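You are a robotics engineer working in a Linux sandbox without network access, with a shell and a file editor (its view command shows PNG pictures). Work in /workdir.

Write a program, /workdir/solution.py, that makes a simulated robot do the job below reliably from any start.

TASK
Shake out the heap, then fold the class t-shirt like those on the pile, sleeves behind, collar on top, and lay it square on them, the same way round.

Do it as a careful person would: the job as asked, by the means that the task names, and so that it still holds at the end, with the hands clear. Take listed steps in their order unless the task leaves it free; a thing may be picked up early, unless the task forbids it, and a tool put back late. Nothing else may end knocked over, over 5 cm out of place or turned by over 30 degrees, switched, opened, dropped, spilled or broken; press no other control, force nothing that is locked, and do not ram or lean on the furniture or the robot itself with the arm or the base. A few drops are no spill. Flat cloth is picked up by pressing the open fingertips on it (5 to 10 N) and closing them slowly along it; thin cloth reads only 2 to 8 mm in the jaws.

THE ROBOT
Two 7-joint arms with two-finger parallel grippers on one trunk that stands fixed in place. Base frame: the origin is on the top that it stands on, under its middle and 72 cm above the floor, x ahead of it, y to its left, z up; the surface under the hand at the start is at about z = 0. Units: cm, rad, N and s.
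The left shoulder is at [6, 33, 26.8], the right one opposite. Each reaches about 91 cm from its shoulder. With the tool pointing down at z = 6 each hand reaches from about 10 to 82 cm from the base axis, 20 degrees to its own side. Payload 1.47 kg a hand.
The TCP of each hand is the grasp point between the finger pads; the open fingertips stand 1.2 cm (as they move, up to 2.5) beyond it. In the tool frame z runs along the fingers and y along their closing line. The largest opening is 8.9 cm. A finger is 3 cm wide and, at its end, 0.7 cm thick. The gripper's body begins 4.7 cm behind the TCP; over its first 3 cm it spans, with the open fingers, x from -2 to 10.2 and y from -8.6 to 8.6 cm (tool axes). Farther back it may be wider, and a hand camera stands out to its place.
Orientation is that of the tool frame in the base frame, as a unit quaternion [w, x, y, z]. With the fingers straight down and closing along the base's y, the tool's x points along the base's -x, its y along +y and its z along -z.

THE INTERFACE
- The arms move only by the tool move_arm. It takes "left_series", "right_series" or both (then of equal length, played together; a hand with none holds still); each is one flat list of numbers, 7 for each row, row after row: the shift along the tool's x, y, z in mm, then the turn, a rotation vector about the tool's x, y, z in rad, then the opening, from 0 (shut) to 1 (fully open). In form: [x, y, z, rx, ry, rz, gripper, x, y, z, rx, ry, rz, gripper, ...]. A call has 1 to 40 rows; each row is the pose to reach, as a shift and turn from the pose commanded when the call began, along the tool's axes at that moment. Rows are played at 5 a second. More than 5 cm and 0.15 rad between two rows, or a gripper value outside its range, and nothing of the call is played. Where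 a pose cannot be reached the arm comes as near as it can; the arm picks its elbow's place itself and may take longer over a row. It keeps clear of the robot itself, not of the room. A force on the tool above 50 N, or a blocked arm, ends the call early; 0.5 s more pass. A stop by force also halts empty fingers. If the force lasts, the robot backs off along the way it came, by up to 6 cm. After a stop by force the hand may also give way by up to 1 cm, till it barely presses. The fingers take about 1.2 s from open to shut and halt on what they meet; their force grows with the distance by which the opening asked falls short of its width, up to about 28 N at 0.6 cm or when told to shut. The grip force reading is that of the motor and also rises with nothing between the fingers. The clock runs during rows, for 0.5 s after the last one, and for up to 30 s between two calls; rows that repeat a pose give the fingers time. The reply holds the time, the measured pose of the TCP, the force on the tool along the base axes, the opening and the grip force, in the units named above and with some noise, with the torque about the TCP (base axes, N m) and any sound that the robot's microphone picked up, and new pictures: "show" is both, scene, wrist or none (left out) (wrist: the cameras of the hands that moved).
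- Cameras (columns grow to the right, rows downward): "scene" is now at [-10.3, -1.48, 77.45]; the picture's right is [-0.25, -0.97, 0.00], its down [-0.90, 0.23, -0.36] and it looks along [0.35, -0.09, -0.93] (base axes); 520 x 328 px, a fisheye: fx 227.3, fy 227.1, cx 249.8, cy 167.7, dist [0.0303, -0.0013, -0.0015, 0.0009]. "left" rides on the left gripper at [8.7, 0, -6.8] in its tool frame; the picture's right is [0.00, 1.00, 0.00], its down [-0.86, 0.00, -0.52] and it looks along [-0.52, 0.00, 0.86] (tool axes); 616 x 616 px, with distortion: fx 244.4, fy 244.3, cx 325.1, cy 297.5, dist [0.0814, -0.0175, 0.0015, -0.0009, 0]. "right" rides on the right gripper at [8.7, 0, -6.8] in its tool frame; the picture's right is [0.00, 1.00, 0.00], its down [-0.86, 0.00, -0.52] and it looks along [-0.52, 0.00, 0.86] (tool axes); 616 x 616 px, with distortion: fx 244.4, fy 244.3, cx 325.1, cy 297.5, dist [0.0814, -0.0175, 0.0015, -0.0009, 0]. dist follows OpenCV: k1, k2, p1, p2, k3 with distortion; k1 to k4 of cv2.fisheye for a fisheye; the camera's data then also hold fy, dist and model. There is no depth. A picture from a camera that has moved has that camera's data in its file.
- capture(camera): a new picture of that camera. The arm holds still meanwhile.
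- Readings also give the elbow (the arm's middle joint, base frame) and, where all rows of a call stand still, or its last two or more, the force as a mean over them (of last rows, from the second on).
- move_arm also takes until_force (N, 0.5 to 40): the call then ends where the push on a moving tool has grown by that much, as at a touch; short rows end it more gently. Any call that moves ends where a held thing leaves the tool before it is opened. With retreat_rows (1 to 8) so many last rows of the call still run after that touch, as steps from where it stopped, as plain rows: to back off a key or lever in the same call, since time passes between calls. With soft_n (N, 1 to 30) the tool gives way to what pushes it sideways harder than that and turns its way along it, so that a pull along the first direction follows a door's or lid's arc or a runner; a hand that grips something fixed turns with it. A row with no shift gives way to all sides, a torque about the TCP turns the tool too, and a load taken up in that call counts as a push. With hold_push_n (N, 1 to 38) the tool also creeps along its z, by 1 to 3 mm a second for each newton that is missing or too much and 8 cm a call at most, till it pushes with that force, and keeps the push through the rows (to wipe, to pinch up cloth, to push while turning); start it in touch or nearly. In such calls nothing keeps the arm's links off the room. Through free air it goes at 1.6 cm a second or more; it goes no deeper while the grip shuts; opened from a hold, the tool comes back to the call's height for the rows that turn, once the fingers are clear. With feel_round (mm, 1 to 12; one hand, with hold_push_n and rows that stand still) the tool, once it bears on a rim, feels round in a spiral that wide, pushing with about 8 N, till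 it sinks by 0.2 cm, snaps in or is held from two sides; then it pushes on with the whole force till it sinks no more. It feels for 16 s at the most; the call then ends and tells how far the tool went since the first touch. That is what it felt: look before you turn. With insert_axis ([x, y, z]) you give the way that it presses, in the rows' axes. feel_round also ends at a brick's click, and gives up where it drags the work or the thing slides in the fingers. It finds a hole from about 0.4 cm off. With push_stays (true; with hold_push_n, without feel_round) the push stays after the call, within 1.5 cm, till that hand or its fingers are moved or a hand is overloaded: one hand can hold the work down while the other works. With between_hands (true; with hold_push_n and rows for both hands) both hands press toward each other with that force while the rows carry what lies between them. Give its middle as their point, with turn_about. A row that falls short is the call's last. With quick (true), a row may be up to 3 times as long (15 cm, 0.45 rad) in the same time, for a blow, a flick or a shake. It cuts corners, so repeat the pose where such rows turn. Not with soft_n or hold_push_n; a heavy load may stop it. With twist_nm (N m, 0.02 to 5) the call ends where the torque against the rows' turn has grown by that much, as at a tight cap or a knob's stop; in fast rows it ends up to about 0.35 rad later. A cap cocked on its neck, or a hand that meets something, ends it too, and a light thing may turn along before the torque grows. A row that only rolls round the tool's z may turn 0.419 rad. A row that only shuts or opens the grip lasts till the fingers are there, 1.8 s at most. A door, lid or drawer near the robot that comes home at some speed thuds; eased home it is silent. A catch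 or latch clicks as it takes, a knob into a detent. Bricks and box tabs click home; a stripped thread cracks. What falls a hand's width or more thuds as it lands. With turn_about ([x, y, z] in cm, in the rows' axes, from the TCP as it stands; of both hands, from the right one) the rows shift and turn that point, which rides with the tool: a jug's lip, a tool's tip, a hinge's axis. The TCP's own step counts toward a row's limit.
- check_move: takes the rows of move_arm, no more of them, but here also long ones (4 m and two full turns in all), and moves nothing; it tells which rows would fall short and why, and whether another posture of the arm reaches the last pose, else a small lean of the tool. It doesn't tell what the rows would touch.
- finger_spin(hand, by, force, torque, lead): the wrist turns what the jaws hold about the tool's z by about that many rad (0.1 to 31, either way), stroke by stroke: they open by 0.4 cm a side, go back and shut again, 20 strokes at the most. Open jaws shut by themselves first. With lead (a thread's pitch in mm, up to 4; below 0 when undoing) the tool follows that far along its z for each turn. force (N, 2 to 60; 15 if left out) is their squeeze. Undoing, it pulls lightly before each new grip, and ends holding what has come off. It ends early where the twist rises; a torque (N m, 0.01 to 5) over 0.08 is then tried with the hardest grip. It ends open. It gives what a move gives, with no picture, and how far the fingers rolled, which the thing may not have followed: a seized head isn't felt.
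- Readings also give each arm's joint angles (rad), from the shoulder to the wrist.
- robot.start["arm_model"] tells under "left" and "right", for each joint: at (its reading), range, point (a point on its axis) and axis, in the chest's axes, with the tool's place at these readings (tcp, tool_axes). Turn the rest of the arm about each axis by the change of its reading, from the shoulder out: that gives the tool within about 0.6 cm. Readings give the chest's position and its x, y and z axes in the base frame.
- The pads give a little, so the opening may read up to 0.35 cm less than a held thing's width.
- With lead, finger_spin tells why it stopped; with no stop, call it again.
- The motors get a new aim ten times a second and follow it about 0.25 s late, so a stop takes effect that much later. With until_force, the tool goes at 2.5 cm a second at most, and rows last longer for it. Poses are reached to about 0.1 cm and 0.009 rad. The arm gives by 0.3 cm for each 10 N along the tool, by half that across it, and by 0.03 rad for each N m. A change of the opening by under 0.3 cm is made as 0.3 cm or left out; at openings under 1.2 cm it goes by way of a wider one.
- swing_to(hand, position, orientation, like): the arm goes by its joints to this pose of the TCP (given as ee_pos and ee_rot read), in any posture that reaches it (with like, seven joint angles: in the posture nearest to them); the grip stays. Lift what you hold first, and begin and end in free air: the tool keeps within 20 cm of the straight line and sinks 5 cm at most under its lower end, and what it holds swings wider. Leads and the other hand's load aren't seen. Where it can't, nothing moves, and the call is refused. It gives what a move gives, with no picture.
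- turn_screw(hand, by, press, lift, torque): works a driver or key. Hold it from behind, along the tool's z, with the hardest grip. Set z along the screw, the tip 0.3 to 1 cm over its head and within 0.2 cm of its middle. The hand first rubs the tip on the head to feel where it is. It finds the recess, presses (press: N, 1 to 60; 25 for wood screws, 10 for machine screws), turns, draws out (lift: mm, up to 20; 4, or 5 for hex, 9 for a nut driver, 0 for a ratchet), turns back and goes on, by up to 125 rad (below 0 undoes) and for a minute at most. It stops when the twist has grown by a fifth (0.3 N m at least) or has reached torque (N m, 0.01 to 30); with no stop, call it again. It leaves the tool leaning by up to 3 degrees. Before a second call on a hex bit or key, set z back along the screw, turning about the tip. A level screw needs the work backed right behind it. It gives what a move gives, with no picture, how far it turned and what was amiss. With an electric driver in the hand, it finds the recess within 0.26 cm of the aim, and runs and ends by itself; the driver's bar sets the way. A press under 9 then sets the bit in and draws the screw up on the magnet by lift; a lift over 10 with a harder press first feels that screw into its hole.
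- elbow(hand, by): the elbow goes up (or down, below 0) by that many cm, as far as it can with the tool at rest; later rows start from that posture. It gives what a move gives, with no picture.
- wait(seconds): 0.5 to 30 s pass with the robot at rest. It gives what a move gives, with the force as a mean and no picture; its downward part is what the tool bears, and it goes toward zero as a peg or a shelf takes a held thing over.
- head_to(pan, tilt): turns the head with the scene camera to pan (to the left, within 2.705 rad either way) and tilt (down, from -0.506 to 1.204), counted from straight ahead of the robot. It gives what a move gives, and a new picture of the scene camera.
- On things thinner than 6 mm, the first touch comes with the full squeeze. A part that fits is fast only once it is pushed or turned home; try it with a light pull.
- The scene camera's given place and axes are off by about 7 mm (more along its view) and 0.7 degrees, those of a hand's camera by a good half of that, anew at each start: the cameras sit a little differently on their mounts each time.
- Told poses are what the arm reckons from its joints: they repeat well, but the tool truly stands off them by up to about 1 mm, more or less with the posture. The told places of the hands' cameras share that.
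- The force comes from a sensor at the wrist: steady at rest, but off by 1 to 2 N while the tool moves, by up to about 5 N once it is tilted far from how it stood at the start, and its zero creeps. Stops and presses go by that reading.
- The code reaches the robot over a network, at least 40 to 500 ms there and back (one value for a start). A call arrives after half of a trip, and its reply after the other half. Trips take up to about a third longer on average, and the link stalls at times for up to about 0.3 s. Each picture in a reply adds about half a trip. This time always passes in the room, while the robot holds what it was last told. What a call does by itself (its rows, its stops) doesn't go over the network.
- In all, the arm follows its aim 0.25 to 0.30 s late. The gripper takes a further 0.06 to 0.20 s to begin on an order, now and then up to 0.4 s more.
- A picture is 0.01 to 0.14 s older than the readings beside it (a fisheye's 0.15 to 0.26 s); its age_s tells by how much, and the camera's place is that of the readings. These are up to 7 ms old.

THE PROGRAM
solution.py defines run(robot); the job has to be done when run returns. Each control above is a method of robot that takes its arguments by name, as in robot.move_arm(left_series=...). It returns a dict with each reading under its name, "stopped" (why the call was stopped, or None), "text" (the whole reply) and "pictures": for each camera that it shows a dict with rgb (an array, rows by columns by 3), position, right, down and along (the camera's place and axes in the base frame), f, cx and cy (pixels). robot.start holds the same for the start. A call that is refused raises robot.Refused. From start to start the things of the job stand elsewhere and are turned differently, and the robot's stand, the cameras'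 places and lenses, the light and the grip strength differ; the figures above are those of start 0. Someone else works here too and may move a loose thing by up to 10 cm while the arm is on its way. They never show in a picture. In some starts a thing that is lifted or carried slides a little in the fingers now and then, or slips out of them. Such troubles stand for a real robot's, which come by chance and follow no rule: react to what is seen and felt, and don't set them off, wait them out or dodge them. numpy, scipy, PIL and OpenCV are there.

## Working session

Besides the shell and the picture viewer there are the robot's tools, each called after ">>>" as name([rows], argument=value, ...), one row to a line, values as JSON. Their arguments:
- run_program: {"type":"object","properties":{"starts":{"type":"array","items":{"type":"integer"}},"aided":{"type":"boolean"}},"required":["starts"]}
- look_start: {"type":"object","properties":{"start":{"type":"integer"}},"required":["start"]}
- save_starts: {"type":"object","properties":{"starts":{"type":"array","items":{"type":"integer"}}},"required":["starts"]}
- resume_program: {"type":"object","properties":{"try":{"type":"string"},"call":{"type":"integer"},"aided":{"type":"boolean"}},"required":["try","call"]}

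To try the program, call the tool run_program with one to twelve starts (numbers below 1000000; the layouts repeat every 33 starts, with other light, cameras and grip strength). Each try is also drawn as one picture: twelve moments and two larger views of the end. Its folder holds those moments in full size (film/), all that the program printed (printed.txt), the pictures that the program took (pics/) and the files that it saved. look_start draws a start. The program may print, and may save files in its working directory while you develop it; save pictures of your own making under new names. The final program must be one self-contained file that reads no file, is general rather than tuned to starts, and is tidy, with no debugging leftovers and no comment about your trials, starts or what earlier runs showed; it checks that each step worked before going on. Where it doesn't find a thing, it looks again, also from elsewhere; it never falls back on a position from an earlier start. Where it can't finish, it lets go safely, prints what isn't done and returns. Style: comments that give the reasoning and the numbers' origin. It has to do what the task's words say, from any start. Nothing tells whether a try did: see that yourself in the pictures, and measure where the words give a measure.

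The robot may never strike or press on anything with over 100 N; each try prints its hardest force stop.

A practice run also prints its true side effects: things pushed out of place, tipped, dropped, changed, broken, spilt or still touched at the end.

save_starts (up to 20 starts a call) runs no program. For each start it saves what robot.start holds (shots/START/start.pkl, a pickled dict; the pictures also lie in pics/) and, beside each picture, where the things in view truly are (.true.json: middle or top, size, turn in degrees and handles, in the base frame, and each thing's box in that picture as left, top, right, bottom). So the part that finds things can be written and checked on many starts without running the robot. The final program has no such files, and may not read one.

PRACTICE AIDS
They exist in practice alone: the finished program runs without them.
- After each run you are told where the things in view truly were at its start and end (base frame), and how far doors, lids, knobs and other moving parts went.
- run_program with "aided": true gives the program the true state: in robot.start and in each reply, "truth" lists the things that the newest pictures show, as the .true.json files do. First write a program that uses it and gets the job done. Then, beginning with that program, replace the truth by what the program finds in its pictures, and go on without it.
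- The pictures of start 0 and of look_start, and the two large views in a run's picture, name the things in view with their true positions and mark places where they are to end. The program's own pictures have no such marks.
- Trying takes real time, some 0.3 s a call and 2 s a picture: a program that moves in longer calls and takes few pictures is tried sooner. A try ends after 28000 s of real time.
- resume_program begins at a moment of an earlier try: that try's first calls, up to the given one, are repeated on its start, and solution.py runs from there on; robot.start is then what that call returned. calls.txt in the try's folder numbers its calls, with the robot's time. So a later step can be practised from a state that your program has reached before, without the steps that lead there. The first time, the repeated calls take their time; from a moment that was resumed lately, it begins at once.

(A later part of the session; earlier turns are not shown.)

```bash
cd /workdir; sed -n '255,400p' src/c_room.py; sed -n '1,45p' src/d_hands.py
```

```text
                                  np.linalg.norm(xy, axis=-1) - POST_RADIUS]
                                 + [np.linalg.norm(xy - SHOULDER[h][:2], axis=-1) - PEDESTAL_RADIUS for h in HANDS])
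        # Brushing past does no harm, but what it is pushed against crumples it.
        return 1.5 + np.minimum(np.minimum(gaps, 4 * gaps), self.table.inside(xy) + 2)

    def for_hanging(self, xy):
        """Hanging cloth also meets the bar under the mast, and it swings."""
        from_bar = np.hypot(xy[..., 0] - np.clip(xy[..., 0], -7.5, 3.5), xy[..., 1]) - 4.5
        margins = [self.table.from_walls(xy) + Table.OVERHANG - 1, self.pile.outside(xy) - 4,
                   np.minimum(from_bar, 4 * from_bar)]  # the bar is narrow, but cloth cannot pass through it
        return np.minimum.reduce(margins + [np.linalg.norm(xy - SHOULDER[h][:2], axis=-1) - 7 for h in HANDS])

    def for_laying(self, xy):
        on_table = self.table.inside(xy) + 2
        return np.minimum(self.for_hanging(xy), np.minimum(on_table, 3 * on_table) - 1)

    def for_stage(self, frames, options):
        """The best margin among options, each {hand: local way}."""
        return np.max([self.for_arms({h: reaching(h, way) for h, way in frames.ways(option).items()}).min((-1, -2))
                       for option in options], 0)

    def best_frame(self, fit, heart, stages, middle, within, cost, enough=4.0):
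        """Where a piece of work has most room at least cost; its local point heart lies near middle.

        fit gives the cloth's margin for frames; each stage is a list of options for the hands.
        """
        def rate(frames):
            penalty, margin = cost(frames), np.minimum(fit(frames), enough)
            for count, options in zip([1000] + [300] * len(stages), stages):
                keep = np.argsort(penalty - margin, kind="stable")[:count]
                frames, penalty = frames[keep], penalty[keep]
                margin = np.minimum(margin[keep], self.for_stage(frames, options))
            order = np.argsort(penalty - margin, kind="stable")
            return frames[order], margin[order]

        def spread(middles, angles, shifts, turns):
            off = np.stack(np.meshgrid(shifts, shifts, turns, indexing="ij"), -1).reshape(-1, 3)
            angles = (angles[:, None] + off[:, 2]).ravel()
            return Frame((middles[:, None] + off[:, :2]).reshape(-1, 2) - Frame((0, 0), angles).place(heart), angles)

        frames, _ = rate(spread(np.array([middle[:2]], float), np.zeros(1),
                                np.arange(-within, within + 1, 4.0), np.arange(0, 2 * np.pi, np.pi / 12)))
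        frames, margin = rate(spread(frames[:8].place(heart), frames.angle[:8], [-1.4, 0, 1.4], [-0.1, -0.05, 0, 0.05, 0.1]))
        return frames[0], float(margin[0])


def ease(ways, margins, give, enough):
    """Bends the hands' ways smoothly till they have enough room; returns them and the price of the bending.

    give: for each pose, the shift and rise (cm), the turn, and the lean toward the camera's side and
    across it (rad) that are each worth 1 cm of room.
    """
    seed = np.array(list(ways.values()))
    count, ahead = seed.shape[1], along(seed[..., TURN])
    shift, rise, turn, pitch, side = np.broadcast_to(give, (count, 5)).T[..., None]
    kinds = [pose(shift * [1, 0, 0]), pose(shift * [0, 1, 0]), pose(rise * UP), pose(turn=turn[:, 0]),
             pose(lean=pitch * ahead), pose(lean=side * left_of(ahead))]
    moves = np.array([kind * only[:, None, None] for kind in kinds if kind.any() for only in np.eye(len(ways))])
    knots = min(count, 8)
    bumps = np.exp(-(np.linspace(0, knots - 1, count)[:, None] - np.arange(knots)) ** 2)

    def bent(amounts):
        return seed + np.einsum("mhsd,sm->hsd", moves, bumps @ amounts.reshape(knots, -1))

    def lack(plans):
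        return np.maximum(enough - margins(dict(zip(ways, np.moveaxis(plans, -3, 0)))), 0)

    def slopes(amounts):
        # A pose's room depends on that pose alone, so one trial for each kind of move serves all poses.
        lacks = lack(bent(amounts) + 0.03 * np.r_[0 * moves[:1], moves])
        by_knot = np.einsum("msg,sk->sgkm", (lacks[1:] - lacks[0]) / 0.03, bumps)
        return np.vstack([by_knot.reshape(-1, len(amounts)), np.eye(len(amounts))])

    amounts = optimize.least_squares(lambda a: np.r_[lack(bent(a)).ravel(), a], np.zeros(knots * len(moves)),
                                     slopes, max_nfev=14, ftol=0.02).x
    return dict(zip(ways, bent(amounts))), float(np.sum(amounts ** 2) / knots)


# ---------------------------------------------------------------- the hands at work

PINCH_SPAN = 3.0
# How readily a pose gives way (see ease): at a pinch both fingertips have to meet the cloth together.
AT_PINCH, WITH_CLOTH, IN_THE_AIR = (0, 0, 0.12, 0.15, 0.04), (0, 0, 0.3, 0.35, 0.3), (4, 4, 0.6, 0.3, 0.3)


class Setback(Exception):
    """A step has not worked; the job goes on from what is then seen."""


def from_pinch(count):
    """The give of a way that begins with a pinch."""
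    return np.array([AT_PINCH] + [WITH_CLOTH] * (count - 1))


def at_row(ways, rows):
    return {h: way[rows] for h, way in ways.items()}


def joined(*parts):
    return {h: np.vstack([part[h] for part in parts]) for h in parts[0]}


def crossed(ways):
    """Whether, seen from above, one arm passes over the other anywhere on these ways."""
    if len(ways) < 2:
        return False
    ends = {h: way[:, :2] for h, way in ways.items()}
    sides = [[np.sum(left_of(ends[h] - SHOULDER[h][:2]) * (p - ends[h]), -1) for p in (ends[OTHER[h]], SHOULDER[OTHER[h]][:2])]
             for h in HANDS]
    return bool(np.any(np.all(np.prod(sides, 1) < 0, 0)))


class Hands(Arms):
    def __init__(self, robot):
        super().__init__(robot)
        self.room, self.holding, self.elbow_set = None, set(), dict.fromkeys(HANDS, np.inf)

    def arrived(self, ways, within=2.0):
        return all(np.linalg.norm((self.where(h) - way[-1])[TIP]) < within for h, way in ways.items())

    def move(self, ways, **options):
```

```bash
cd /workdir; cat src/e_eyes.py src/f_open.py
```

```text
# ---------------------------------------------------------------- looking about

def patch(back, front, half):
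    """Points over a rectangle in a frame."""
    return np.array([(a, b) for a in np.linspace(back, front, 7) for b in np.linspace(-half, half, 7)])


class Eyes(Hands):
    def in_the_way(self, *hands):
        """The mast below the head, the arms' pedestals and these arms, with 1.5 cm for the model's error."""
        arms = [arm_balls(h, self.where(h)) + [0, 0, 0, 1.5] if h in hands else arm_balls(h, self.where(h))[ON_PEDESTAL]
                for h in HANDS]
        return np.concatenate(arms + [MAST_BALLS[MAST_BALLS[:, 2] < 58]])

    def look_round(self, turn=0.0):
        """Three pictures with the head bent down as far as it goes cover the whole table."""
        pans = (2.2, 0.0, -2.2) if self.now["head pan, tilt"][0] > 0 else (-2.2, 0.0, 2.2)
        pictures = {pan: self.call("head_to", pan=pan + turn, tilt=1.2)["pictures"]["scene"] for pan in pans}
        return [(pictures[pan], self.in_the_way(*HANDS)) for pan in (0.0, -2.2, 2.2)]

    def cloth_on_table(self, sights):
        """The points of every piece of cloth that the head's pictures show on the table, but for a known pile."""
        view = View(sights, (0, 0), height=3.0, half=84.0, cell=0.5, pile=self.room.pile)
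        return [view.grid.xy[piece] for piece in view.pieces(self.room.table.inside(view.grid.xy) > -4)]

    def viewpoint(self, points, hands, level=0.0):
        """The hand, and its pose, whose camera shows most of points; and the share that it shows."""
        points, middle, best = at_height(points, level), points.mean(0), (-np.inf, None, None, 0.0)
        shifts = np.r_[[[0, 0]], 7 * along(QUARTERS), 14 * along(QUARTERS + np.pi / 4), 21 * along(QUARTERS)]
        poses = np.array([pose(at_height(middle + shift - 3 * along(turn), z + level), turn, opening=PINCH_SPAN)
                          for shift in shifts for z in (23, 33) for turn in EIGHTHS])
        forward = along(poses[:, TURN])
        eyes = poses[:, TIP] + at_height(8.7 * forward, 6.8 + FINGER)
        rays = points - eyes[:, None]
        ahead = np.sum(rays[..., :2] * forward[:, None], -1) / -rays[..., 2]
        aside = np.sum(rays[..., :2] * left_of(forward)[:, None], -1) / -rays[..., 2]
        in_field = (ahead < 0.34) & (ahead > -0.66) & (np.abs(aside) < 0.9)  # tangents of the field above the fingers
        slant = np.hypot(ahead, aside).mean(1)
        blocks = self.in_the_way(*self.holding)
        for hand in hands:
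            now, own = self.where(hand), facing(hand, poses[:, None])[:, 0]
            cost = (0.15 * slant + 0.002 * own[:, Z] + 0.01 * np.abs(own - now)[:, TURN]
                    + 0.0005 * np.linalg.norm((own - now)[:, TIP], axis=1))
            usable = np.flatnonzero(self.margins({hand: own}).min(-1) > 1.5)
            for k in usable[np.argsort(cost[usable] - in_field[usable].mean(1))][:25]:
                share = np.mean(in_field[k] & ~behind(eyes[k], points, blocks))
                if share - cost[k] > best[0]:
                    best = (share - cost[k], hand, own[k], share)
        return best[1:]

    def photograph(self, hand, q):
        self.travel({hand: q})
        return self.picture(hand)

    def look(self, expected, level=0.5, whole=True, needed=True):
        """The shirt from above, near the expected points, as a View with its mask and points."""
        sights, wanted, middle, pile = [], expected, expected.mean(0), self.room.pile
        for _ in range(3):
            hand, q, share = self.viewpoint(wanted, [h for h in HANDS if h not in self.holding])
            if share < 0.3 and (sights or not hand):
                break
            sights.append((self.photograph(hand, q), self.in_the_way(OTHER[hand])))
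            view = View(sights, middle, level, half=40.0, pile=pile)
            pieces = view.pieces(self.room.table.inside(view.grid.xy) > -8)
            if not pieces and not needed:
                return None
            if not pieces:
                raise Setback("the shirt is not where it was expected")
            nearness = np.exp(-np.sum((view.grid.xy - middle) ** 2, -1) / 400)
            view.of(max(pieces, key=lambda piece: nearness[piece].sum()))
            # Where the cloth runs out of the picture, another one is taken.
            beyond = (ndimage.distance_transform_edt(~view.mask) < 3) & ~view.seen & (pile.outside(view.grid.xy) > 2.5)
            if not whole or view.area(beyond) < 2:
                break
            wanted = view.grid.xy[(ndimage.distance_transform_edt(~beyond) < 16) & ~view.seen][::40]
        if not sights:
            raise Setback("no hand can be brought over the shirt")
        return view

    def overhead(self, middle):
        """A hand, and its pose for a picture of a pile that stands there."""
        hand, q, _ = self.viewpoint(middle + 14 * along(np.arange(12) * np.pi / 6), HANDS, level=3.0)
        if not hand:
            raise Setback("no hand can be brought over the pile")
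        return hand, q

    def height_by_sight(self, first, hand, middle):
        """A second picture, a hand's width from the first: the top lies at the height where they agree."""
        q, spots = self.where(hand), Grid(middle, 7.0, 0.2).xy
        steps = [{hand: q + pose([at_height(9 * along(angle), 0)])} for angle in q[TURN] + QUARTERS[1::2]]
        second = self.photograph(hand, self.choose(steps, tries=0)[1][hand][0])

        def agreement(z):
            a, b = (log_colours(pic, at_height(spots, z))[0].reshape(-1, 3) for pic in (first, second))
            return np.corrcoef((a - a.mean(0)).ravel(), (b - b.mean(0)).ravel())[0, 1]

        return max(np.arange(1, 16, 0.2), key=agreement)

    def height_by_touch(self, pile):
        """Sight is up to 2 cm out, which is too much for laying cloth on the pile."""
        spot = pile.frame.place([[0, 0, pile.height + 0.5]])
        _, ways, room = self.choose([{h: facing(h, pose(spot, turn))} for h in HANDS for turn in EIGHTHS], give=AT_PINCH)
        if room < -1:
            return pile.height + 1
        self.touch_down(at_row(ways, 0))
        return self.where(*ways)[Z] if self.now["stopped"] else pile.height

    @staticmethod
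    def top_view(pic, middle, height):
        """The piece of cloth nearest to a place, seen as lying at a height; None if the picture shows none."""
        view = View([(pic, ())], middle, height)
        pieces = view.pieces()
        if not pieces:
            return None
        return view.of(min(pieces, key=lambda piece: np.linalg.norm(view.grid.xy[piece].mean(0) - middle)))

    def measure_pile(self, middle, height=None):
        """The pile near a place; None if what lies there is no square thing with a print."""
        for _ in range(3):
            hand, q = self.overhead(middle)
            pic = self.photograph(hand, q)
            level = height or self.height_by_sight(pic, hand, middle)
            view = self.top_view(pic, middle, level)
            if not view:
                return None
            centre, angle, length, width = box(view.points)
            if np.linalg.norm(centre - middle) < 5 and view.seen[ndimage.binary_dilation(view.mask, iterations=2)].all():
                if view.area(hull(view.mask)) < 0.88 * length * width or not view.shows_print():
                    return None
                # The print is on the chest, so it lies toward the fold and away from the collar.
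                if (view.picture.mean(0) - centre) @ along(angle) > 0:
                    angle += np.pi
                pile = Pile(Frame(centre, wrap(angle)), length, width, level)
                if not height:
                    # Everything in the picture scales with its distance from the camera.
                    self.room.pile, eye = pile, pic["position"]
                    height = self.height_by_touch(pile)
                    scale = (eye[2] - height) / (eye[2] - level)
                    pile = Pile(Frame(eye[:2] + scale * (centre - eye[:2]), wrap(angle)), scale * length, scale * width, height)
                return pile
            middle = view.points.mean(0)
        return None

    def survey(self):
        """Draws the arms in, then finds the table and the pile; returns the head's pictures."""
        self.go({h: way[1:] for h, way in self.rows_through(
            {h: self.route(h, self.where(h), self.parked(h), 43) for h in HANDS}).items()}, step=8, quick=True)
        self.set_elbows({h: self.where(h) for h in HANDS})
        for turn in (0.0, 0.4, -0.4):
            sights = self.look_round(turn)
            self.room = Room(Table(sights))
            # The pile is the squarest piece of cloth.
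            for points in sorted(self.cloth_on_table(sights), key=lambda points: -len(points) / np.prod(box(points)[2:])):
                self.room.pile = self.measure_pile(points.mean(0))
                if self.room.pile:
                    return sights
            self.travel({})
        raise Setback("no pile of folded shirts is to be seen")


# ---------------------------------------------------------------- opening the shirt out

# Tracks as (ahead, height) in a frame: what hangs is laid down behind hands that sink as fast as they advance.
DRAW = np.array([(-2.0, 47.0), (30.0, 12.0)])  # 50 cm: from a sleeve's tip to the far corner of the hem
DROP = np.array([(-2.0, 39.0), (32.0, 2.0)])  # a shirt taken just anywhere hangs 25 to 45 cm
# From the sleeves' tips it hangs 31 cm. Its hem is first dragged by 3 cm, so that it does not roll under.
SPREAD = np.array([(-10.0, 40.0), (-3.0, 31.0), (8.0, 23.0), (29.0, 1.8)])
SPAN, HEM = 41.0, 27.0  # between pinches at the sleeves' tips, and at the hem's corners
INSET = 1.6  # a pinch lies this far inside the cloth's edge
ON_CLOTH = 0.1  # the height of one layer
IN_OR_OUT = [(a, b) for a in (0, np.pi) for b in (0, np.pi)]
ANY_WAY = [(a, b) for a in QUARTERS for b in QUARTERS]


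def beside(track, aside=0.0, turn=0.0):
    """A track as a local way."""
    return pose([(ahead, aside, z) for ahead, z in track], turn)


def abreast(track, half, side, turns):
    """Local ways of both hands, the left one on the given side; turns count from facing each other."""
    return {h: beside(track, s * side * half, turn - s * side * np.pi / 2) for (h, s), turn in zip(SIDES.items(), turns)}


def swing(start, goal):
    """Ways of two hands with cloth between them: they rise first, and their distance changes evenly."""
    shares, risen = np.array([0, 0.25, 0.5, 0.75, 1]), [0.5, 0.8, 1, 1, 1]
    spans = [(poses["left"] - poses["right"])[:2] for poses in (start, goal)]
    angles = heading(spans[0]) + shares * wrap(heading(spans[1]) - heading(spans[0]))
    halves = np.interp(shares, [0, 1], np.linalg.norm(spans, axis=1))[:, None] / 2 * along(angles)
    ways = {h: resampled([start[h], goal[h]], shares) for h in HANDS}
    middles = (ways["left"] + ways["right"])[:, :2] / 2
    return {h: changed(ways[h], tip=at_height(middles + s * halves, np.interp(risen, [0, 1], [start[h][Z], goal[h][Z]])))
            for h, s in SIDES.items()}


def usable(plans):
    """Of {side: (margin, plan)}, the plans with the best first; leaning hands win back up to 3.5 cm of margin."""
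    sides = sorted(plans, key=lambda side: -plans[side][0])
    return {side: plans[side][1] for side in sides if side == sides[0] or plans[side][0] > -3.5}


class Opener(Eyes):
    def __init__(self, robot):
        super().__init__(robot)
        self.zone, self.drawing, self.spreading = None, {}, {}
        self.fresh_starts = 0

    def find_zone(self):
        """The middle of the widest free part of the table that both hands can work on."""
        grid = Grid((0, 0), 70, 2.0)
        free = self.room.for_laying(grid.xy) > 0
        for hand in HANDS:
            q = pose(at_height(grid.xy, 7), bearing(hand, grid.xy))
            free &= self.room.for_arms({hand: q}).min(-1) > -5
        return grid.xy[np.unravel_index(np.argmax(ndimage.distance_transform_edt(free)), free.shape)]

    def hanging_at(self, ahead):
        """A cost for frames: the lack of room for a shirt that hangs across them there."""
        line = [(ahead, aside) for aside in np.linspace(-16, 16, 7)]
        return lambda frames: np.maximum(1 - self.room.for_hanging(frames.place(line)).min(-1), 0)

    def place_for(self, cloth, stages, cost, pinched=()):
        """The frame in the zone where cloth, given by local points, and the stages of the hands have most room.

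        Cloth may hang a little over the table's edge, but not at the points that are to be pinched.
        """
        def fit(frames):
            firm = self.room.table.inside(frames.place(np.reshape(pinched, (-1, 2)))).min(-1, initial=99.0)
            return np.minimum(self.room.for_laying(frames.place(cloth)).min(-1) + 1, firm - 3)

        return self.room.best_frame(fit, cloth.mean(0), stages, self.zone, 20, cost)

    def plan_opening(self, hem_sides):
        """Places for spreading, by the side that the left hand is on; it has to get at the hem on one of hem_sides."""
        plans = {}
        for side in (1, -1):
            at_hem = side if side in hem_sides else -side
            stages = [[abreast(finer(SPREAD, 2), SPAN / 2, side, turns) for turns in IN_OR_OUT],
                      [abreast([(INSET, ON_CLOTH)], HEM / 2, at_hem, turns) for turns in IN_OR_OUT]]
            frame, margin = self.place_for(np.r_[patch(-3, 15, 15), patch(15, 31, 22)], stages, self.hanging_at(-8),
                                           [(a, s * b) for a, b in ((1, HEM / 2), (28, SPAN / 2)) for s in (1, -1)])
            plans[side] = (margin - (at_hem != side), frame)
        self.spreading = usable(plans)
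        side, frame = next(iter(self.spreading.items()))
        for hand, s in SIDES.items():
            # Best drawn toward the side where the hand will be when the shirt is spread.
            toward = frame.angle + s * side * np.pi / 2
            stages = [[{hand: beside(finer(DRAW, 2), turn=turn)} for turn in QUARTERS],
                      [{hand: beside(DRAW[1:], turn=turn), OTHER[hand]: beside([(-6, ON_CLOTH), (1, ON_CLOTH)], turn=other)}
                       for turn in QUARTERS[::2] for other in QUARTERS[1::2]]]
            self.drawing[hand] = self.place_for(patch(-9, 32, 8), stages, lambda frames: np.abs(wrap(frames.angle - toward)))[0]

    def grips(self, hand, tip, outward, inset=INSET):
        """One-pose ways that pinch a corner, each with a cost: the jaws take it best closing along the way out."""
        place = self.room.table.onto(tip - inset * outward)
        moved, place = np.linalg.norm(tip - place) - inset, at_height([place], ON_CLOTH)
        return [(facing(hand, pose(place, heading(outward) + turn)), 1.2 * np.cos(turn) ** 2 + 0.5 * moved) for turn in EIGHTHS]

    def take_corner(self, corners, inward, inset=INSET, span=PINCH_SPAN):
        """Pinches one of the corners, the first if there is room, with a free hand; returns that hand."""
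        options, costs = zip(*[({hand: way}, cost + 1.5 * rank) for hand in HANDS if hand not in self.holding
                               for rank, place in enumerate(corners) for way, cost in self.grips(hand, *place, inset)])
        _, ways, room = self.choose(options, costs, AT_PINCH)
        if room < -1:
            raise Setback("no hand has room at the shirt's corner")
        self.pinch(at_row(ways, 0), span, inward)
        return next(iter(ways))

    def draw_out(self, hand, track):
        """Shakes the hanging shirt and lays it out lengthwise, so that what hung lowest lies farthest back."""
        frame, track = self.drawing[hand], np.vstack([(track[0, 0], DRAW[0, 1] + 2), finer(track, 4)])
        options = [frame.ways({hand: beside(track, turn=turn)}) for turn in EIGHTHS]
        # With its camera away from the far end, the hand leaves most room for the other one.
        way = self.choose(options, 0.5 * (1 - np.cos(EIGHTHS)))[1][hand]
        self.travel({hand: way[0]}, height=DRAW[0, 1] + 6)
        self.shake(along(frame.angle))
        self.move({hand: way[1:]})

    def take_diagonal(self, view):
        """What hangs lowest is a true corner; hung by that, the lowest is the corner diagonally across."""
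        angle = box(view.points)[1]
        ends = [corner(view.points, along(angle + turn)) for turn in QUARTERS[[0, 2, 1, 3]]]
        first, self.fresh_starts = self.fresh_starts % 4, self.fresh_starts + 1  # another end each time
        hand = self.take_corner(ends[first:] + ends[:first], view.points.mean(0), inset=2.5, span=4.0)
        self.draw_out(hand, DROP)
        for _ in range(3):
            frame, held = self.drawing[hand], self.where(hand)
            if held[Z] > DROP[1, 1] + 2:
                self.move({hand: changed(held, tip=frame.place([DROP[1, 0], 0, DROP[1, 1]]))})
            self.let_go(hand)
            view = self.look(frame.place(patch(0, 34, 10)))
            hand = self.take_corner([farthest(view.points, frame.place([60, 0]))], view.points.mean(0))
            self.draw_out(hand, DRAW)
            frame = self.drawing[hand]
            view = self.look(frame.place(patch(-12, 14, 9)), whole=False, needed=False)
            if view and frame.local(view.points)[:, 0].min() < 3:
                points = view.points[frame.local(view.points)[:, 0] < 15]
                self.take_corner([farthest(points, frame.place([40, 0]))], points.mean(0))
                return
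        raise Setback("the shirt does not hang out to its full length")

    def spreading_ways(self, now, side):
        """From the hands' poses now to the shirt stretched and laid down; and the room on those ways."""
        frame, line = self.spreading[side], (now["left"] - now["right"])[:2]
        options = []
        for turns in ANY_WAY:
            wide = frame.ways(abreast(finer(SPREAD, 2), SPAN / 2, side, turns))
            slack = {h: changed(wide[h][0], tip=frame.place(way[0, TIP]))
                     for h, way in abreast(SPREAD[:1], min(np.linalg.norm(line), SPAN - 7) / 2, side, turns).items()}
            options.append(joined(swing(now, slack), wide))
        # A hand that turns otherwise than the line between the hands twists its corner.
        swung = wrap(frame.angle + side * np.pi / 2 - heading(line))
        return self.choose(options, [0.3 * sum(abs(ways[h][-1, TURN] - now[h][TURN] - swung) for h in HANDS) for ways in options])[1:]

    def spread(self, sides):
        """Stretches the shirt between the hands, shakes it and lays it down, on the first of sides that has room.

        Returns the view of it, the frame that it was laid in, and where the hands let go.
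        """
        for side in sides:
            ways, room = self.spreading_ways({h: self.where(h) for h in HANDS}, side)
            if room > -2:
                frame = self.spreading[side]
                self.lay_down(ways, frame)
                return self.look(frame.place(patch(-4, 31, 21))), frame, [way[-1, :2] for way in ways.values()]
        raise Setback("there is no room to lift the shirt with both hands")

    def lay_down(self, ways, frame):
        """Plays ways that begin with a swing and go on along a track, stretching and shaking the shirt between."""
        self.move(at_row(ways, slice(5)))
        ways = self.stretch(at_row(ways, slice(5, None)))
        self.shake(along(frame.angle))
        self.move(at_row(ways, slice(1, None)))
        self.let_go(*HANDS)

    def take_sleeves(self, view, tips):
        """Pinches the sleeves' tips; returns the side on which to spread the shirt print up, None without room."""
        middle, plans = view.points.mean(0), []
        for pair in (tips, tips[::-1]):
            options, costs = zip(*[({"left": left, "right": right}, left_cost + right_cost)
                                   for left, left_cost in self.grips("left", *pair[0])
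                                   for right, right_cost in self.grips("right", *pair[1])])
            _, ways, room = self.choose(options, costs, AT_PINCH)
            grips = at_row(ways, 0)
            # The shirt comes to lie as it lies now if the left hand stays on the same side of it.
            taken = np.sign(left_of((pair[0][0] + pair[1][0]) / 2 - middle) @ (pair[0][0] - pair[1][0]))
            for side in self.spreading if room > -1 else ():
                way_room = self.spreading_ways(grips, side)[1]
                if way_room > -1.8:
                    print_up = (side == taken) == view.shows_print(4)
                    plans.append((min(room, way_room, 1) - 1.5 * crossed(ways) + 5 * print_up, side, grips))
        if not plans:
            return None
        _, side, grips = max(plans, key=lambda plan: plan[0])
        self.pinch(grips, inward=middle)
        return side

    @staticmethod
    def tips_after_diagonal(view, frame, held):
        """The sleeves' tips of a shirt that was spread by a sleeve and the far corner of its hem.

        It trails its other sleeve, which lies nearer to the hem's corner: so they are that tip and the far end.
        """
        tip = corner(view.points, -along(frame.angle))
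        far_end = max(held, key=lambda place: np.linalg.norm(place - tip[0]))
        near = view.points[np.linalg.norm(view.points - far_end, axis=1) < 6]
        return [farthest(near, view.points.mean(0)), tip] if len(near) else None

    @staticmethod
    def find_hem(view):
        """A straight edge of the hem's length with square corners, as a frame toward the collar and that length."""
        points, found = view.points, []
        if view.area(view.mask) < HEM ** 2:
            return None
        for angle in np.arange(24) * np.pi / 12:
            corners = [corner(points, along(angle + s * 0.75 * np.pi))[0] for s in (1, -1)]
            edge = Frame(np.mean(corners, 0), heading(corners[0] - corners[1]) - np.pi / 2)
            local, length = edge.local(points), np.linalg.norm(corners[0] - corners[1])
            if not HEM - 3 < length < HEM + 7 or local[:, 0].max() < 16:
                continue
            outline = [local[np.abs(local[:, 1] - b) < 1, 0].min(initial=9) for b in np.linspace(-0.42, 0.42, 9) * length]
            sides = [(s * local[np.abs(local[:, 0] - a) < 1, 1]).max(initial=0) - length / 2 for a in (3, 6, 9) for s in (1, -1)]
            if np.abs(outline).max() < 3 and np.abs(sides).max() < 4.5:
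                found.append((np.abs(outline).mean() + np.abs(sides).mean() + 0.2 * abs(length - HEM - 3.5), edge, length))
        return min(found, key=lambda hem: hem[0])[1:] if found else None
```

```bash
cd /workdir; cat src/g_lay.py src/h_fold.py src/i_pile.py src/j_job.py
```

```text
# ---------------------------------------------------------------- laying it flat

# Tracks for the hem. The first pose is for shaking; then the collar is brought to the table, which it meets
# at the frame's origin, and the shirt is laid down over 39 cm. Far out the hands cannot be held so high:
# there the shirt hangs down beside the table and is drawn up over its edge.
FROM_ABOVE = np.array([(6, 44.3), (-2, 43.3), (1, 39.3), (10, 30.3), (19, 21.3), (39, 0.5)])
OVER_EDGE = np.array([(18, 44.3), (6, 41.3), (-4, 30.3), (-4, 26.3), (8, 19.3), (39, 0.5)])
HALF_SHIRT = np.array([(2, 4), (4, 14), (6, 17.5), (8, 21), (15, 19), (15, 15), (21, 15), (27, 15), (33, 15), (39, 15), (39, 5)])
SLEEVE = 15.0  # from the line of a side's fold to the sleeve's tip
SHIRT = np.r_[HALF_SHIRT, HALF_SHIRT * [1, -1], patch(5, 37, 9)]  # its points as it is laid


def squared(points, frame, first=0.15, last=0.85):
    """The frame set on the cloth's rear edge and along its middle line; and the cloth's length and width.

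    The middle line is taken between these shares of its length.
    """
    local = frame.local(points)
    stations = local[:, 0].min() + np.ptp(local[:, 0]) * np.linspace(first, last, 9)
    right, left = edges(local, stations)
    slope, offset = np.polyfit(stations, (left + right) / 2, 1)
    frame, width = Frame(frame.place([0, offset]), frame.angle + np.arctan(slope)), np.median(left - right)
    back, front = edges(frame.local(points)[:, ::-1], np.linspace(-0.4, 0.4, 9) * width)
    return Frame(frame.place([np.nanmedian(back), 0]), frame.angle), np.nanmax(front) - np.nanmedian(back), width


def tuck(start, inward, high, beyond=0.0):
    """A local way that folds cloth under along the ridge in the pinch.

    The hand rises at 45 degrees over the part that stays, till the rest hangs free. It comes back the same way,
    so the rest is laid down first. At the end the fingers lean, so that the ridge falls outward when let go.
    """
    heights = high * np.array([0, 0.25, 0.5, 0.75, 1, 0.8, 0.6, 0.4, 0.25, 0.12, 0])
    return_share = np.clip(np.arange(-4, 7) / 6, 0, 1)
    xy = start + np.outer(heights - beyond * return_share, inward)
    z = np.maximum(heights + 0.3 * return_share, np.r_[ON_CLOTH, [0.9] * 10])
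    return pose(at_height(xy, z), heading(inward) + np.pi / 2, np.outer(0.3 * np.minimum(1.5 * return_share, 1), inward))


def either_way(first, second, apart=False):
    """The options of giving two local ways to the hands; if they work close together, with the cameras outward."""
    turns = [[np.pi * (along(way[0, TURN]) @ (other - way)[0, :2] > 0)] if apart else [0, np.pi]
             for way, other in ((first, second), (second, first))]
    return [dict(zip(hands, (first + pose(turn=a), second + pose(turn=b))))
            for hands in (HANDS, HANDS[::-1]) for a in turns[0] for b in turns[1]]


class Layer(Opener):
    def __init__(self, robot):
        super().__init__(robot)
        self.laying = {}

    def plan_laying(self):
        """Places for the shirt to lie flat and be folded, by the side that the left hand is on as it is laid."""
        half = self.room.pile.width / 2
        # The folds as they will lie in the frame of a lay, by the lowest and the highest pose of the hands.
        folds = [either_way(*(tuck((a, s * half), (0, -s), SLEEVE)[[0, 4]] for a in (3.5, 38))) for s in (1, -1)]
        folds.append(either_way(*(tuck((22, s * (half - 2.3)), (-1, 0), 19)[[0, 4]] for s in (1, -1)), apart=True))
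        pinched = [(a, s * b) for a, b in ((4.5, half), (39, HEM / 2)) for s in (1, -1)]

        def plan(side, track):
            def cost(frames):
                over_table = self.room.table.inside(frames.place([(-3, b) for b in np.linspace(-11, 11, 5)])).max(-1) + 0.5
                return self.hanging_at(-3)(frames) + (track is OVER_EDGE) * np.maximum(over_table, 0)

            stages = [[abreast(track, HEM / 2, side, turns) for turns in IN_OR_OUT]]
            frame, margin = self.place_for(SHIRT, stages + folds, cost, pinched)
            return margin - cost(frame), (frame, track)

        self.laying = usable({side: max(plan(side, FROM_ABOVE), plan(side, OVER_EDGE), key=lambda found: found[0])
                              for side in (1, -1)})

    def lay_by_hem(self, edge, length):
        """Lifts the shirt by the corners of its hem, shakes it and lays it down; returns the frame, None without room.

        The same face stays up: turned over, the hem would lie doubled where the fingers held it.
        """
        half, options, frames = length / 2 - 1.9, [], []
        corners = edge.local(self.room.table.onto(edge.place([(INSET, half), (INSET, -half)])))
        for side, (frame, track) in self.laying.items():
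            for turns in IN_OR_OUT:
                start = abreast([(corners[:, 0].max(), ON_CLOTH)], half, -side, turns)
                start = edge.ways({h: changed(way, tip=[way[0, 0], np.clip(way[0, 1], *corners[::-1, 1]), ON_CLOTH])
                                   for h, way in start.items()})
                slack = frame.ways(abreast(track[:1], min(np.ptp(corners[:, 1]), HEM) / 2 - 0.5, side, turns))
                lay = joined(slack, frame.ways(abreast(finer(track, 2), HEM / 2, side, turns)))
                for h in HANDS:
                    lay[h] = changed(lay[h], turn=start[h][0, TURN] + wrap(lay[h][0, TURN] - start[h][0, TURN]))
                ways = joined(start, swing(at_row(start, 0), at_row(lay, 0)), at_row(lay, slice(1, None)))
                options.append({h: facing(h, way) for h, way in ways.items()})
                frames.append(frame)
        k, ways, room = self.choose(options, give=from_pinch(len(options[0]["left"])))
        if room < -2.5:
            return None
        self.pinch(at_row(ways, 0), inward=edge.place([15, 0]))
        self.lay_down(at_row(ways, slice(1, None)), frames[k])
        return frames[k]

    def lies_flat(self, view, laid):
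        """The shirt's frame on its hem and its width, if it lies as it was laid, smooth and with the print up."""
        hem = self.find_hem(view)
        if not hem or abs(wrap(hem[0].angle - laid.angle - np.pi)) > 0.4 or not view.shows_print():
            return None
        frame, length, width = squared(view.points, hem[0], 0.08, 0.5)
        right, left = edges(frame.local(view.points), np.linspace(0.05, 0.85, 17) * length)
        outer = np.array([left, -right]) - width / 2
        # A T-shirt is about 1.35 times as long as its body is wide. A doubled sleeve does no harm:
        # it falls open when it hangs.
        whole = 1.22 < length / width < 1.48 and np.abs(outer[:, :10]).max() < 2.5 and outer[:, 10:].min() > -4
        if whole and abs(width - HEM - 3.5) < 2.5 and abs(frame.local(view.picture)[:, 1].mean()) < 2.5:
            return frame, width
        return None

    def lay_flat(self, view):
        """From any heap to the shirt lying flat with its print up; returns the view, and what lies_flat gives.

        Spread by its sleeves, the shirt has a straight hem; laid by that, it lies flat.
        """
        tips, covered = None, 0.0
        for _ in range(8):
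            hem = self.find_hem(view)
            laid = hem and self.lay_by_hem(*hem)
            if laid:
                view = self.look(laid.place(SHIRT))
                flat = self.lies_flat(view, laid)
                if flat:
                    return view, *flat
            if hem:
                # The sleeves' tips lie farthest out at 65 degrees from the way to the collar; a hand is 5 cm thick.
                to_collar = laid.angle + np.pi if laid else hem[0].angle
                points = view.points[self.room.table.from_walls(view.points) > 3.5]
                tips = [corner(points, along(to_collar + turn)) for turn in (1.13, -1.13)]
            side = tips and self.take_sleeves(view, tips)
            if not side:
                self.take_diagonal(view)
                covered = 0.0
            view, frame, held = self.spread([side] if side else self.spreading)
            # As long as each spreading opens it further, there is no need to begin anew.
            tips = self.tips_after_diagonal(view, frame, held) if view.area(view.mask) > 1.08 * covered else None
            covered = view.area(view.mask)
        raise Setback("the shirt does not come to lie flat")


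# ---------------------------------------------------------------- folding

# Soft cloth that is turned over by its edge stays doubled where the fingers held it. So each fold is pinched
# along its own line instead, and what lies beyond is tucked under.
SIDE_SPAN = 3.5
DEEP_SPAN = 6.0  # so wide a pinch raises a ridge that takes in the layers below
STYLE = dict(taut=1.2)


def straight(stations, places):
    """How far places lie at most from a straight line over stations."""
    return np.abs(places - np.polyval(np.polyfit(stations, places, 1), stations)).max() if np.isfinite(places).all() else np.inf


class Folder(Layer):
    def tuck_under(self, frame, options, span, taut=0.0):
        """Pinches with both hands and plays the option, of local tucks, that has most room.

        Each hand draws the ridge out by up to taut cm: a slack one sags, and the fold comes out hollow.
        """
        _, ways, room = self.choose([frame.ways(option) for option in options], give=from_pinch(11), enough=1.5, tries=8)
        if room < -2:
            raise Setback("the hands have no room to fold the shirt")
        self.pinch(at_row(ways, 0), span, lifted=at_row(ways, 1))
        outward = pose(taut * unit((ways["left"] - ways["right"])[0, TIP]))
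        ways = {h: ways[h][1:] + s * outward for h, s in SIDES.items()}
        if taut:
            ways = self.stretch(ways)
        self.move(at_row(ways, slice(1, 4)), step=3)
        self.move(at_row(ways, slice(4, None)), step=2)
        self.let_go(*HANDS, span=span)

    def fold_side(self, view, frame, side, at_hem, at_collar):
        """Tucks one side under with its sleeve; returns the view of the shirt.

        The pinches lie at_hem from the other side's edge, and at_collar from the middle of the collar.
        """
        for _ in range(2):
            local = frame.local(view.points) * [1, side]
            back, top = np.percentile(local[:, 0], [1, 100])
            collar = np.mean(edges(local, top - np.array([1.5, 2.2, 2.9])))
            lines = np.array([np.mean(edges(local, back + np.array([3, 5, 7]))[0]) + at_hem, collar + at_collar])
            # The fingers, 3 cm wide, stand just inside the hem, and inside the shoulder's slope.
            ends = edges(local[:, ::-1], lines + [0, SIDE_SPAN / 2])
            starts = np.array([(ends[0, 0] + 2, side * lines[0]), (ends[1, 1] - 1.7, side * lines[1])])
            if not np.isfinite(starts).all():
                break
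            starts = frame.local(self.room.table.onto(frame.place(starts)))
            self.tuck_under(frame, either_way(*(tuck(start, (0, -side), SLEEVE) for start in starts)), SIDE_SPAN, STYLE["taut"])
            view = self.look(frame.place(patch(back, top, 16)), level=0.8)
            stations = np.linspace(back + 3, top - 6, 12)
            other, folded = edges(frame.local(view.points) * [1, side], stations)
            if straight(stations, folded) < 1.2 and abs(np.mean((folded - other)[:4]) - at_hem) < 2 and view.shows_print():
                return view
        raise Setback("a side of the shirt does not stay folded under")

    def fold_in_half(self, view, frame):
        """Tucks the lower half under the chest; returns where the packet should lie, heading toward its fold."""
        frame, length, _ = squared(view.points, frame)
        # The bend takes some of the length, and the pile's rounded edges are seen about 0.5 cm short.
        fold = length - self.room.pile.length - 1.7
        right, left = np.mean(edges(frame.local(view.points), fold + np.array([-1, 0, 1])), 1)
        # A doubled hem falls open by up to 2.5 cm; at the end the packet is drawn straight by 1 cm.
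        ways = [tuck((fold, b), (1, 0), max(fold, 18.5), 1.0) for b in (left - 2.2, right + 2.2)]
        self.tuck_under(frame, either_way(*ways, apart=True), DEEP_SPAN)
        return Frame(frame.place([(length + fold) / 2 - 3, 0]), frame.angle + np.pi)

    def fold(self, view, frame, width):
        # The flaps sag outward by some 2 cm while the halves hang, most at the sleeves, so the strip is made
        # narrower than the pile. The second tuck draws the first fold out by 0.8 cm and ends 0.6 cm inside its pinch.
        half = self.room.pile.width / 2 - 0.4
        view = self.fold_side(view, frame, 1, width / 2 + half, half - 0.9)
        view = self.fold_side(view, frame, -1, 2 * half + 1.0, half + 0.2)
        return self.fold_in_half(view, frame)


# ---------------------------------------------------------------- onto the pile

# The mast stands between the place for folding and the pile, and cloth held in two hands cannot pass it;
# held in one, the packet would fall apart. So it is pushed past the mast, lying flat, and lifted from there.
ON_PACKET = 0.6  # the height of its layers under the fingers
FOLD_INSET = 2.5  # the pinch lies this far inside the fold, with the outer finger just beyond it
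MAST_X = -5.0  # where the mast stands at the height of the wrists
ROUNDING = 1.5  # the pile's top is seen this much shorter and narrower than its rounded sides stand


class Packet:
    """The folded shirt as seen: its frame lies in the middle and heads toward the fold."""

    def __init__(self, view, near):
        frame, _, self.width = squared(view.points, near)
        back = frame.local(view.points)[:, 0].min()  # the tips of the collar
        front = np.nanmedian(edges(frame.local(view.points)[:, ::-1], np.linspace(-0.35, 0.35, 7) * self.width)[1])
        self.frame, self.length, self.view = Frame(frame.place([(back + front) / 2, 0]), frame.angle), front - back, view
        self.cloth = patch(-self.length / 2, self.length / 2, self.width / 2)

    def faults(self, pile, slack=0.0):
        """What keeps it from passing as neatly folded, by the task's measures and slack cm more."""
        off = np.subtract([self.length, self.width], [pile.length + ROUNDING, pile.width + ROUNDING])
        beyond = np.abs(self.frame.local(self.view.points)) - [self.length / 2, self.width / 2]
        checks = {"is not of the pile's size": np.abs(off).max() < 2.5 + slack,
                  "has cloth sticking out": beyond.max() < 2.0 + slack,
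                  "is not square": self.view.area(self.view.mask) > 0.85 * (self.length - slack) * (self.width - slack),
                  "is rumpled": self.view.roughness() < 11 + slack,
                  "does not show its print": self.view.shows_print()}
        return [fault for fault, passed in checks.items() if not passed]

    def holds(self, track, side, turns, lean=0.0):
        """Local ways of both hands at the ends of the fold; lean swings the fingertips toward the collar."""
        local = self.frame.local(self.view.points)
        right, left = np.mean(edges(local, self.length / 2 - FOLD_INSET - np.array([0, 1, 2])), 1)
        half = np.fmin(np.fmax((left - right) / 2, self.width / 2 - 1.5), self.width / 2) - 2.2
        return {h: changed(way, lean=np.multiply.outer(lean, [-1, 0])) for h, way in abreast(track, half, side, turns).items()}


class Piler(Folder):
    def object_to(self, faults):
        if faults:
            raise Setback("the folded shirt " + " and ".join(faults))

    def see_packet(self, near, slack=1.0):
        packet = Packet(self.look(near.place(patch(-11, 11, 10)), level=1.5), near)
        self.object_to(packet.faults(self.room.pile, slack))
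        return packet

    def gates(self):
        """Frames in the gaps between the post and the pedestals, heading toward the pile's side of the robot."""
        for shoulder in SHOULDER.values():
            pedestal = shoulder[:2]
            middle = unit(pedestal) * (np.linalg.norm(pedestal) + POST_RADIUS - PEDESTAL_RADIUS) / 2
            yield Frame(middle, heading(left_of(pedestal) * np.sign(left_of(pedestal)[0] * self.room.pile.frame.origin[0])))

    def find_station(self, packet):
        """A gate, and a place beyond it where both hands get at the packet's fold."""
        pile, plans = self.room.pile, []
        beyond, front = np.sign(pile.frame.origin[0] - MAST_X), packet.length / 2 - FOLD_INSET
        options = [packet.holds([(front, ON_PACKET)], side, (np.pi, np.pi)) for side in (1, -1)]
        for gate in self.gates():
            def fit(frames):
                way = [Frame(gate.origin + share * (frames.origin - gate.origin),
                             gate.angle + share ** 2 * wrap(frames.angle - gate.angle)) for share in (0.4, 0.7, 1)]
                firm = self.room.table.inside(frames.place([(front, b) for b in (-7, 7)])).min(-1) - 3
                return np.min([self.room.for_sliding(step.place(packet.cloth)).min(-1) for step in way] + [firm], 0)

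            def cost(frames):
                corners = frames.place([(front, b) for b in (-packet.width / 2, packet.width / 2)])
                wrong_side = np.maximum(3 - beyond * (corners[..., 0] - MAST_X), 0).max(-1)
                return (wrong_side + 0.7 * np.abs(wrap(frames.angle + np.pi - pile.frame.angle))
                        + 0.5 * np.abs(wrap(frames.angle - gate.angle)) + 0.04 * np.linalg.norm(frames.origin - gate.origin, axis=-1))

            station, margin = self.room.best_frame(fit, (0, 0), [options], gate.place([12, 0]), 16, cost, enough=2.5)
            plans.append((margin - cost(station), gate, station))
        return max(plans, key=lambda plan: plan[0])[1:]

    def slide(self, hand, way, force=4.0):
        """Presses the open fingertips lightly on the packet, which makes it follow them as a whole."""
        if np.linalg.norm(flange(way)[:, :2] - SHOULDER[hand][:2], axis=1).min() < 22:
            # So close by its own base the arm has to lay its elbow over, which it keeps up in plain rows only.
            self.travel({hand: way[0] + pose(9 * UP)})
            self.set_elbow(hand, -SWIVEL)
            self.go({hand: way[:1] + pose(0.3 * UP)})
            pressing = {}
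        else:
            self.touch_down({hand: way[0]})
            pressing = {"hold_push_n": force}
        for first in range(1, len(way), 4):
            if first == 1 or not pressing:
                self.play({hand: [self.where(hand)] * (5 if first == 1 else 2)}, hold_push_n=force)
            part = {hand: changed(way, tip=at_height(way, self.where(hand)[Z]))[first:first + 4]}
            if not self.go(part, step=2, **pressing) or not self.arrived(part, 3.0):
                break
        self.let_go(hand, span=way[0, OPENING])

    def push(self, packet, goals):
        """Slides the packet over the table through the frames in goals."""
        lead = 3.0  # the fingers stand this far ahead of its middle, so that they mostly pull

        def margins(ways):
            (way,) = ways.values()
            turned = np.pi * (np.cos(way[..., :1, TURN] - packet.frame.angle) < 0)
            cloth = self.room.for_sliding(Frame(way[..., :2], way[..., TURN] + turned).place(packet.cloth - [lead, 0]))
            return np.concatenate([self.room.for_arms(ways, folded=9.5), cloth], -1)

        frames = [packet.frame] + goals
        keys = pose([at_height(frame.origin, ON_PACKET) for frame in frames], np.unwrap([frame.angle for frame in frames]), opening=7)
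        way = resampled(keys, np.linspace(0, len(keys) - 1, 13))
        way[:, :2] += lead * along(way[:, TURN])
        give = np.outer([0] + [1] * 11 + [0], (2, 0, 0.2, 0, 0)) + (0, 0, 0, 0.15, 0.02)
        options = [{h: facing(h, way + pose(turn=turn))} for h in HANDS for turn in (0, np.pi)]
        ways = self.choose(options, give=give, enough=1.5, margins=margins)[1]
        if self.room.for_arms(ways, folded=9.5).min() < -2:
            raise Setback("there is no room to push the packet along")
        self.slide(*next(iter(ways.items())))

    def tow(self, packet):
        """Brings the packet through the gap between the post and a pedestal, till the hands have room to lift it.

        Returns it as then seen, and the ways for lifting it.
        """
        gate, station = self.find_station(packet)
        for arrivals in (0, 0, 0, 1, 1, 2):
            off = np.linalg.norm(packet.frame.origin - station.origin) + 10 * abs(wrap(packet.frame.angle - station.angle))
            if off < 8:
                ways, room = self.lifting_ways(packet)
                if room > (-2 if off < 3 else -arrivals):
                    return packet, ways
            ahead, aside = gate.local(packet.frame.origin)
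            if ahead > -6 or gate.local(station.origin)[0] < -17:
                goals = [station]
            elif abs(aside) < 6 and abs(wrap(packet.frame.angle - gate.angle)) < 0.35:
                goals = [Frame(gate.place([-6, 0]), gate.angle), station]
            else:
                # The mouth of the gate, or as near to it as the table allows.
                mouths = Frame(gate.place([(-17, b) for b in range(-5, 6)]), np.full(11, gate.angle))
                rooms = np.minimum(self.room.for_sliding(mouths.place(packet.cloth)).min(-1), 3)
                goals = [mouths[np.argmax(rooms - 0.1 * np.abs(np.arange(-5, 6)))]]
            self.push(packet, goals)
            packet = self.see_packet(goals[-1])
        raise Setback("there is no room to lift the packet onto the pile")

    def lifting_ways(self, packet):
        """The ways that lift the packet by its fold and lay it on the pile, collar first; and their room."""
        pile, start = self.room.pile, packet.frame
        target = Frame(pile.frame.origin, start.angle + wrap(pile.frame.angle + np.pi - start.angle))
        front, hang = packet.length / 2 - FOLD_INSET, packet.length - FOLD_INSET - 0.5
        shares = np.linspace(0, 1, 7)
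        lay = np.c_[front - (hang + 0.5) * (1 - shares), pile.height + 1.3 + (hang - 1) * (1 - shares)]
        lay = np.vstack([lay[0] + [0, 2.5], lay])
        options, costs = [], []
        for side, turns in ((side, turns) for side in (1, -1) for turns in IN_OR_OUT):
            lift = start.ways(packet.holds([(front, z) for z in (ON_PACKET, 4, 12, 21)], side, turns))
            # Near the mast the wrists have to stay back while the fingertips reach the collar's end.
            for lean, bulge in ((lean, bulge) for lean in (0, 0.5, 1.0) for bulge in (0, 8)):
                end = target.ways(packet.holds(lay, side, turns, lean + (0.35 - lean) * np.r_[0, shares] ** 2))
                for h in HANDS:
                    end[h] = changed(end[h], turn=lift[h][0, TURN] + target.angle - start.angle)
                carry = swing(at_row(lift, -1), at_row(end, 0))
                away = pose(np.outer(bulge * np.sin(np.linspace(0, np.pi, 5)), [np.sign(pile.frame.origin[0] - MAST_X), 0, 0]))
                ways = joined(lift, {h: way + away for h, way in carry.items()}, at_row(end, slice(1, None)))
                options.append({h: facing(h, way) for h, way in ways.items()})
                costs.append(0.5 * lean + 0.03 * bulge + 1.5 * np.count_nonzero(np.equal(turns, 0)))
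        give = np.array([AT_PINCH] + [(0, 0, 0.2, 0.3, 0.5)] * 13 + [(0, 0, 0.12, 0.2, 0.3)] * 2)
        return self.choose(options, costs, give, enough=1.5, tries=8)[1:]

    def lift_onto_pile(self, ways):
        self.pinch(at_row(ways, 0), DEEP_SPAN, lifted=at_row(ways, 1))
        for part, step in ((slice(2, 4), 3), (slice(4, 9), 3), (slice(9, None), 2)):
            self.move(at_row(ways, part), step=step)
        self.let_go(*HANDS, span=DEEP_SPAN)

    def see_on_pile(self, packet):
        """How far the packet lies off the pile's middle, and what else is amiss.

        Its outline merges with the pile's, so its print tells where it lies.
        """
        pile = self.room.pile
        view = self.top_view(self.photograph(*self.overhead(pile.frame.origin)), pile.frame.origin, pile.height + 1.2)
        if not view or not view.shows_print():
            return np.zeros(2), ["does not show its print"]
        off = pile.frame.local(view.picture).mean(0) + packet.frame.local(packet.view.picture).mean(0)
        local = pile.frame.local(view.points)
        beyond = np.r_[local.max(0), -local.min(0)] - np.tile([pile.length + ROUNDING, pile.width + ROUNDING], 2) / 2
        checks = {"does not lie square on the pile": beyond.max() < 2.5 and np.abs(off).max() < 2.5,
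                  "is not of the pile's size": (beyond[:2] + beyond[2:]).max() < 3,
                  "is rumpled": view.roughness() < 12 and len(view.picture) > 0.7 * len(packet.view.picture)}
        return off, [fault for fault, passed in checks.items() if not passed]

    def square_up(self, packet):
        """Nudges the packet to the pile's middle; returns what is still amiss."""
        pile = self.room.pile
        off, faults = self.see_on_pile(packet)
        for _ in range(2):
            if not 1.5 < np.linalg.norm(off) < 6:
                break
            # It follows the fingers for about 70 % of their way; they stand ahead of its middle, so as to pull.
            stroke = pile.frame.place([at_height(off * (1 - share / 0.7) - 3 * unit(off), pile.height + 1) for share in (0, 1)])
            options = [{h: facing(h, pose(stroke, turn, opening=7))} for h in HANDS for turn in pile.frame.angle + QUARTERS]
            _, ways, room = self.choose(options, give=AT_PINCH)
            if room < -1:
                break
            self.slide(*next(iter(ways.items())), force=3)
            off, faults = self.see_on_pile(packet)
        return faults


# ---------------------------------------------------------------- the job

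LAST_START = 1000.0  # s; no new attempt begins later, and one takes some 500 s


class Job(Piler):
    def has_time(self):
        return self.now["t"] < LAST_START

    def object_to(self, faults):
        """With no time left to fold it anew, a packet with faults still goes onto the pile."""
        if self.has_time():
            super().object_to(faults)

    def find_shirt(self, sights):
        """The view of the shirt on the table: by the head's pictures, by new ones, or by a hand's over the zone."""
        for turn in (0.0, 0.4, -0.4):
            if not sights:
                self.travel({})
            pieces = self.cloth_on_table(sights or self.look_round(turn))
            view = pieces and self.look(max(pieces, key=len)[::5], level=2.0, needed=False)
            if view:
                return view
            sights = None
        return self.look(self.zone + patch(-20, 20, 20), level=2.0)

    def put_down(self):
        """What a hand still holds up is laid out in the zone, so that it does not fall on anything."""
        try:
            high = sorted((h for h in self.holding if self.where(h)[Z] > 8), key=self.width)
            self.let_go(*(self.holding - set(high[-1:])), rise=4)
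            if high:
                self.draw_out(high[-1], DROP)
        except (Setback, self.robot.Refused) as trouble:
            print("The shirt is let go where it is:", trouble)
        self.let_go(*self.holding)

    def take_off_pile(self):
        pile = self.room.pile
        spot = pile.frame.place([[0, 0, pile.height + 1]])
        ways = self.choose([{h: facing(h, pose(spot, turn))} for h in HANDS for turn in EIGHTHS], give=AT_PINCH)[1]
        self.pinch(at_row(ways, 0))
        self.draw_out(*ways, DROP)
        self.let_go(*ways)

    def work(self):
        """Returns what is amiss at the end; after a setback it goes on from what is then seen."""
        sights = self.survey()
        self.zone = self.find_zone()
        self.plan_laying()
        self.plan_opening([-side for side in self.laying])
        on_pile, near, amiss = False, None, None
        while amiss is None or self.has_time():
            try:
                if amiss:
                    self.put_down()
                if on_pile:
                    self.take_off_pile()
                    on_pile = False
                if not near:
                    near = self.fold(*self.lay_flat(self.find_shirt(sights)))
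                seen, near = near, None
                packet = self.see_packet(seen, slack=0.0)
                # The pile may have been moved meanwhile.
                self.room.pile = self.measure_pile(self.room.pile.frame.origin, self.room.pile.height) or self.room.pile
                packet, ways = self.tow(packet)
                near = packet.frame  # if the fingers get no hold, the packet still lies there
                self.lift_onto_pile(ways)
                on_pile, near = True, None
                self.object_to(faults := self.square_up(packet))
                return faults and "the folded shirt " + " and ".join(faults)
            except (Setback, self.robot.Refused) as trouble:
                sights, amiss = None, str(trouble)
                print(f"At {self.now['t']:.0f} s: {amiss}.")
        return amiss

    def stand_clear(self):
        if self.holding:
            self.put_down()
        if self.room:
            self.travel({})


def run(robot):
    job = Job(robot)
    for step in (job.work, job.stand_clear):
        try:
            amiss = step()
        except (Setback, robot.Refused) as trouble:
            amiss = trouble
        if amiss:
            print(f"Not done: {amiss}.")
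```

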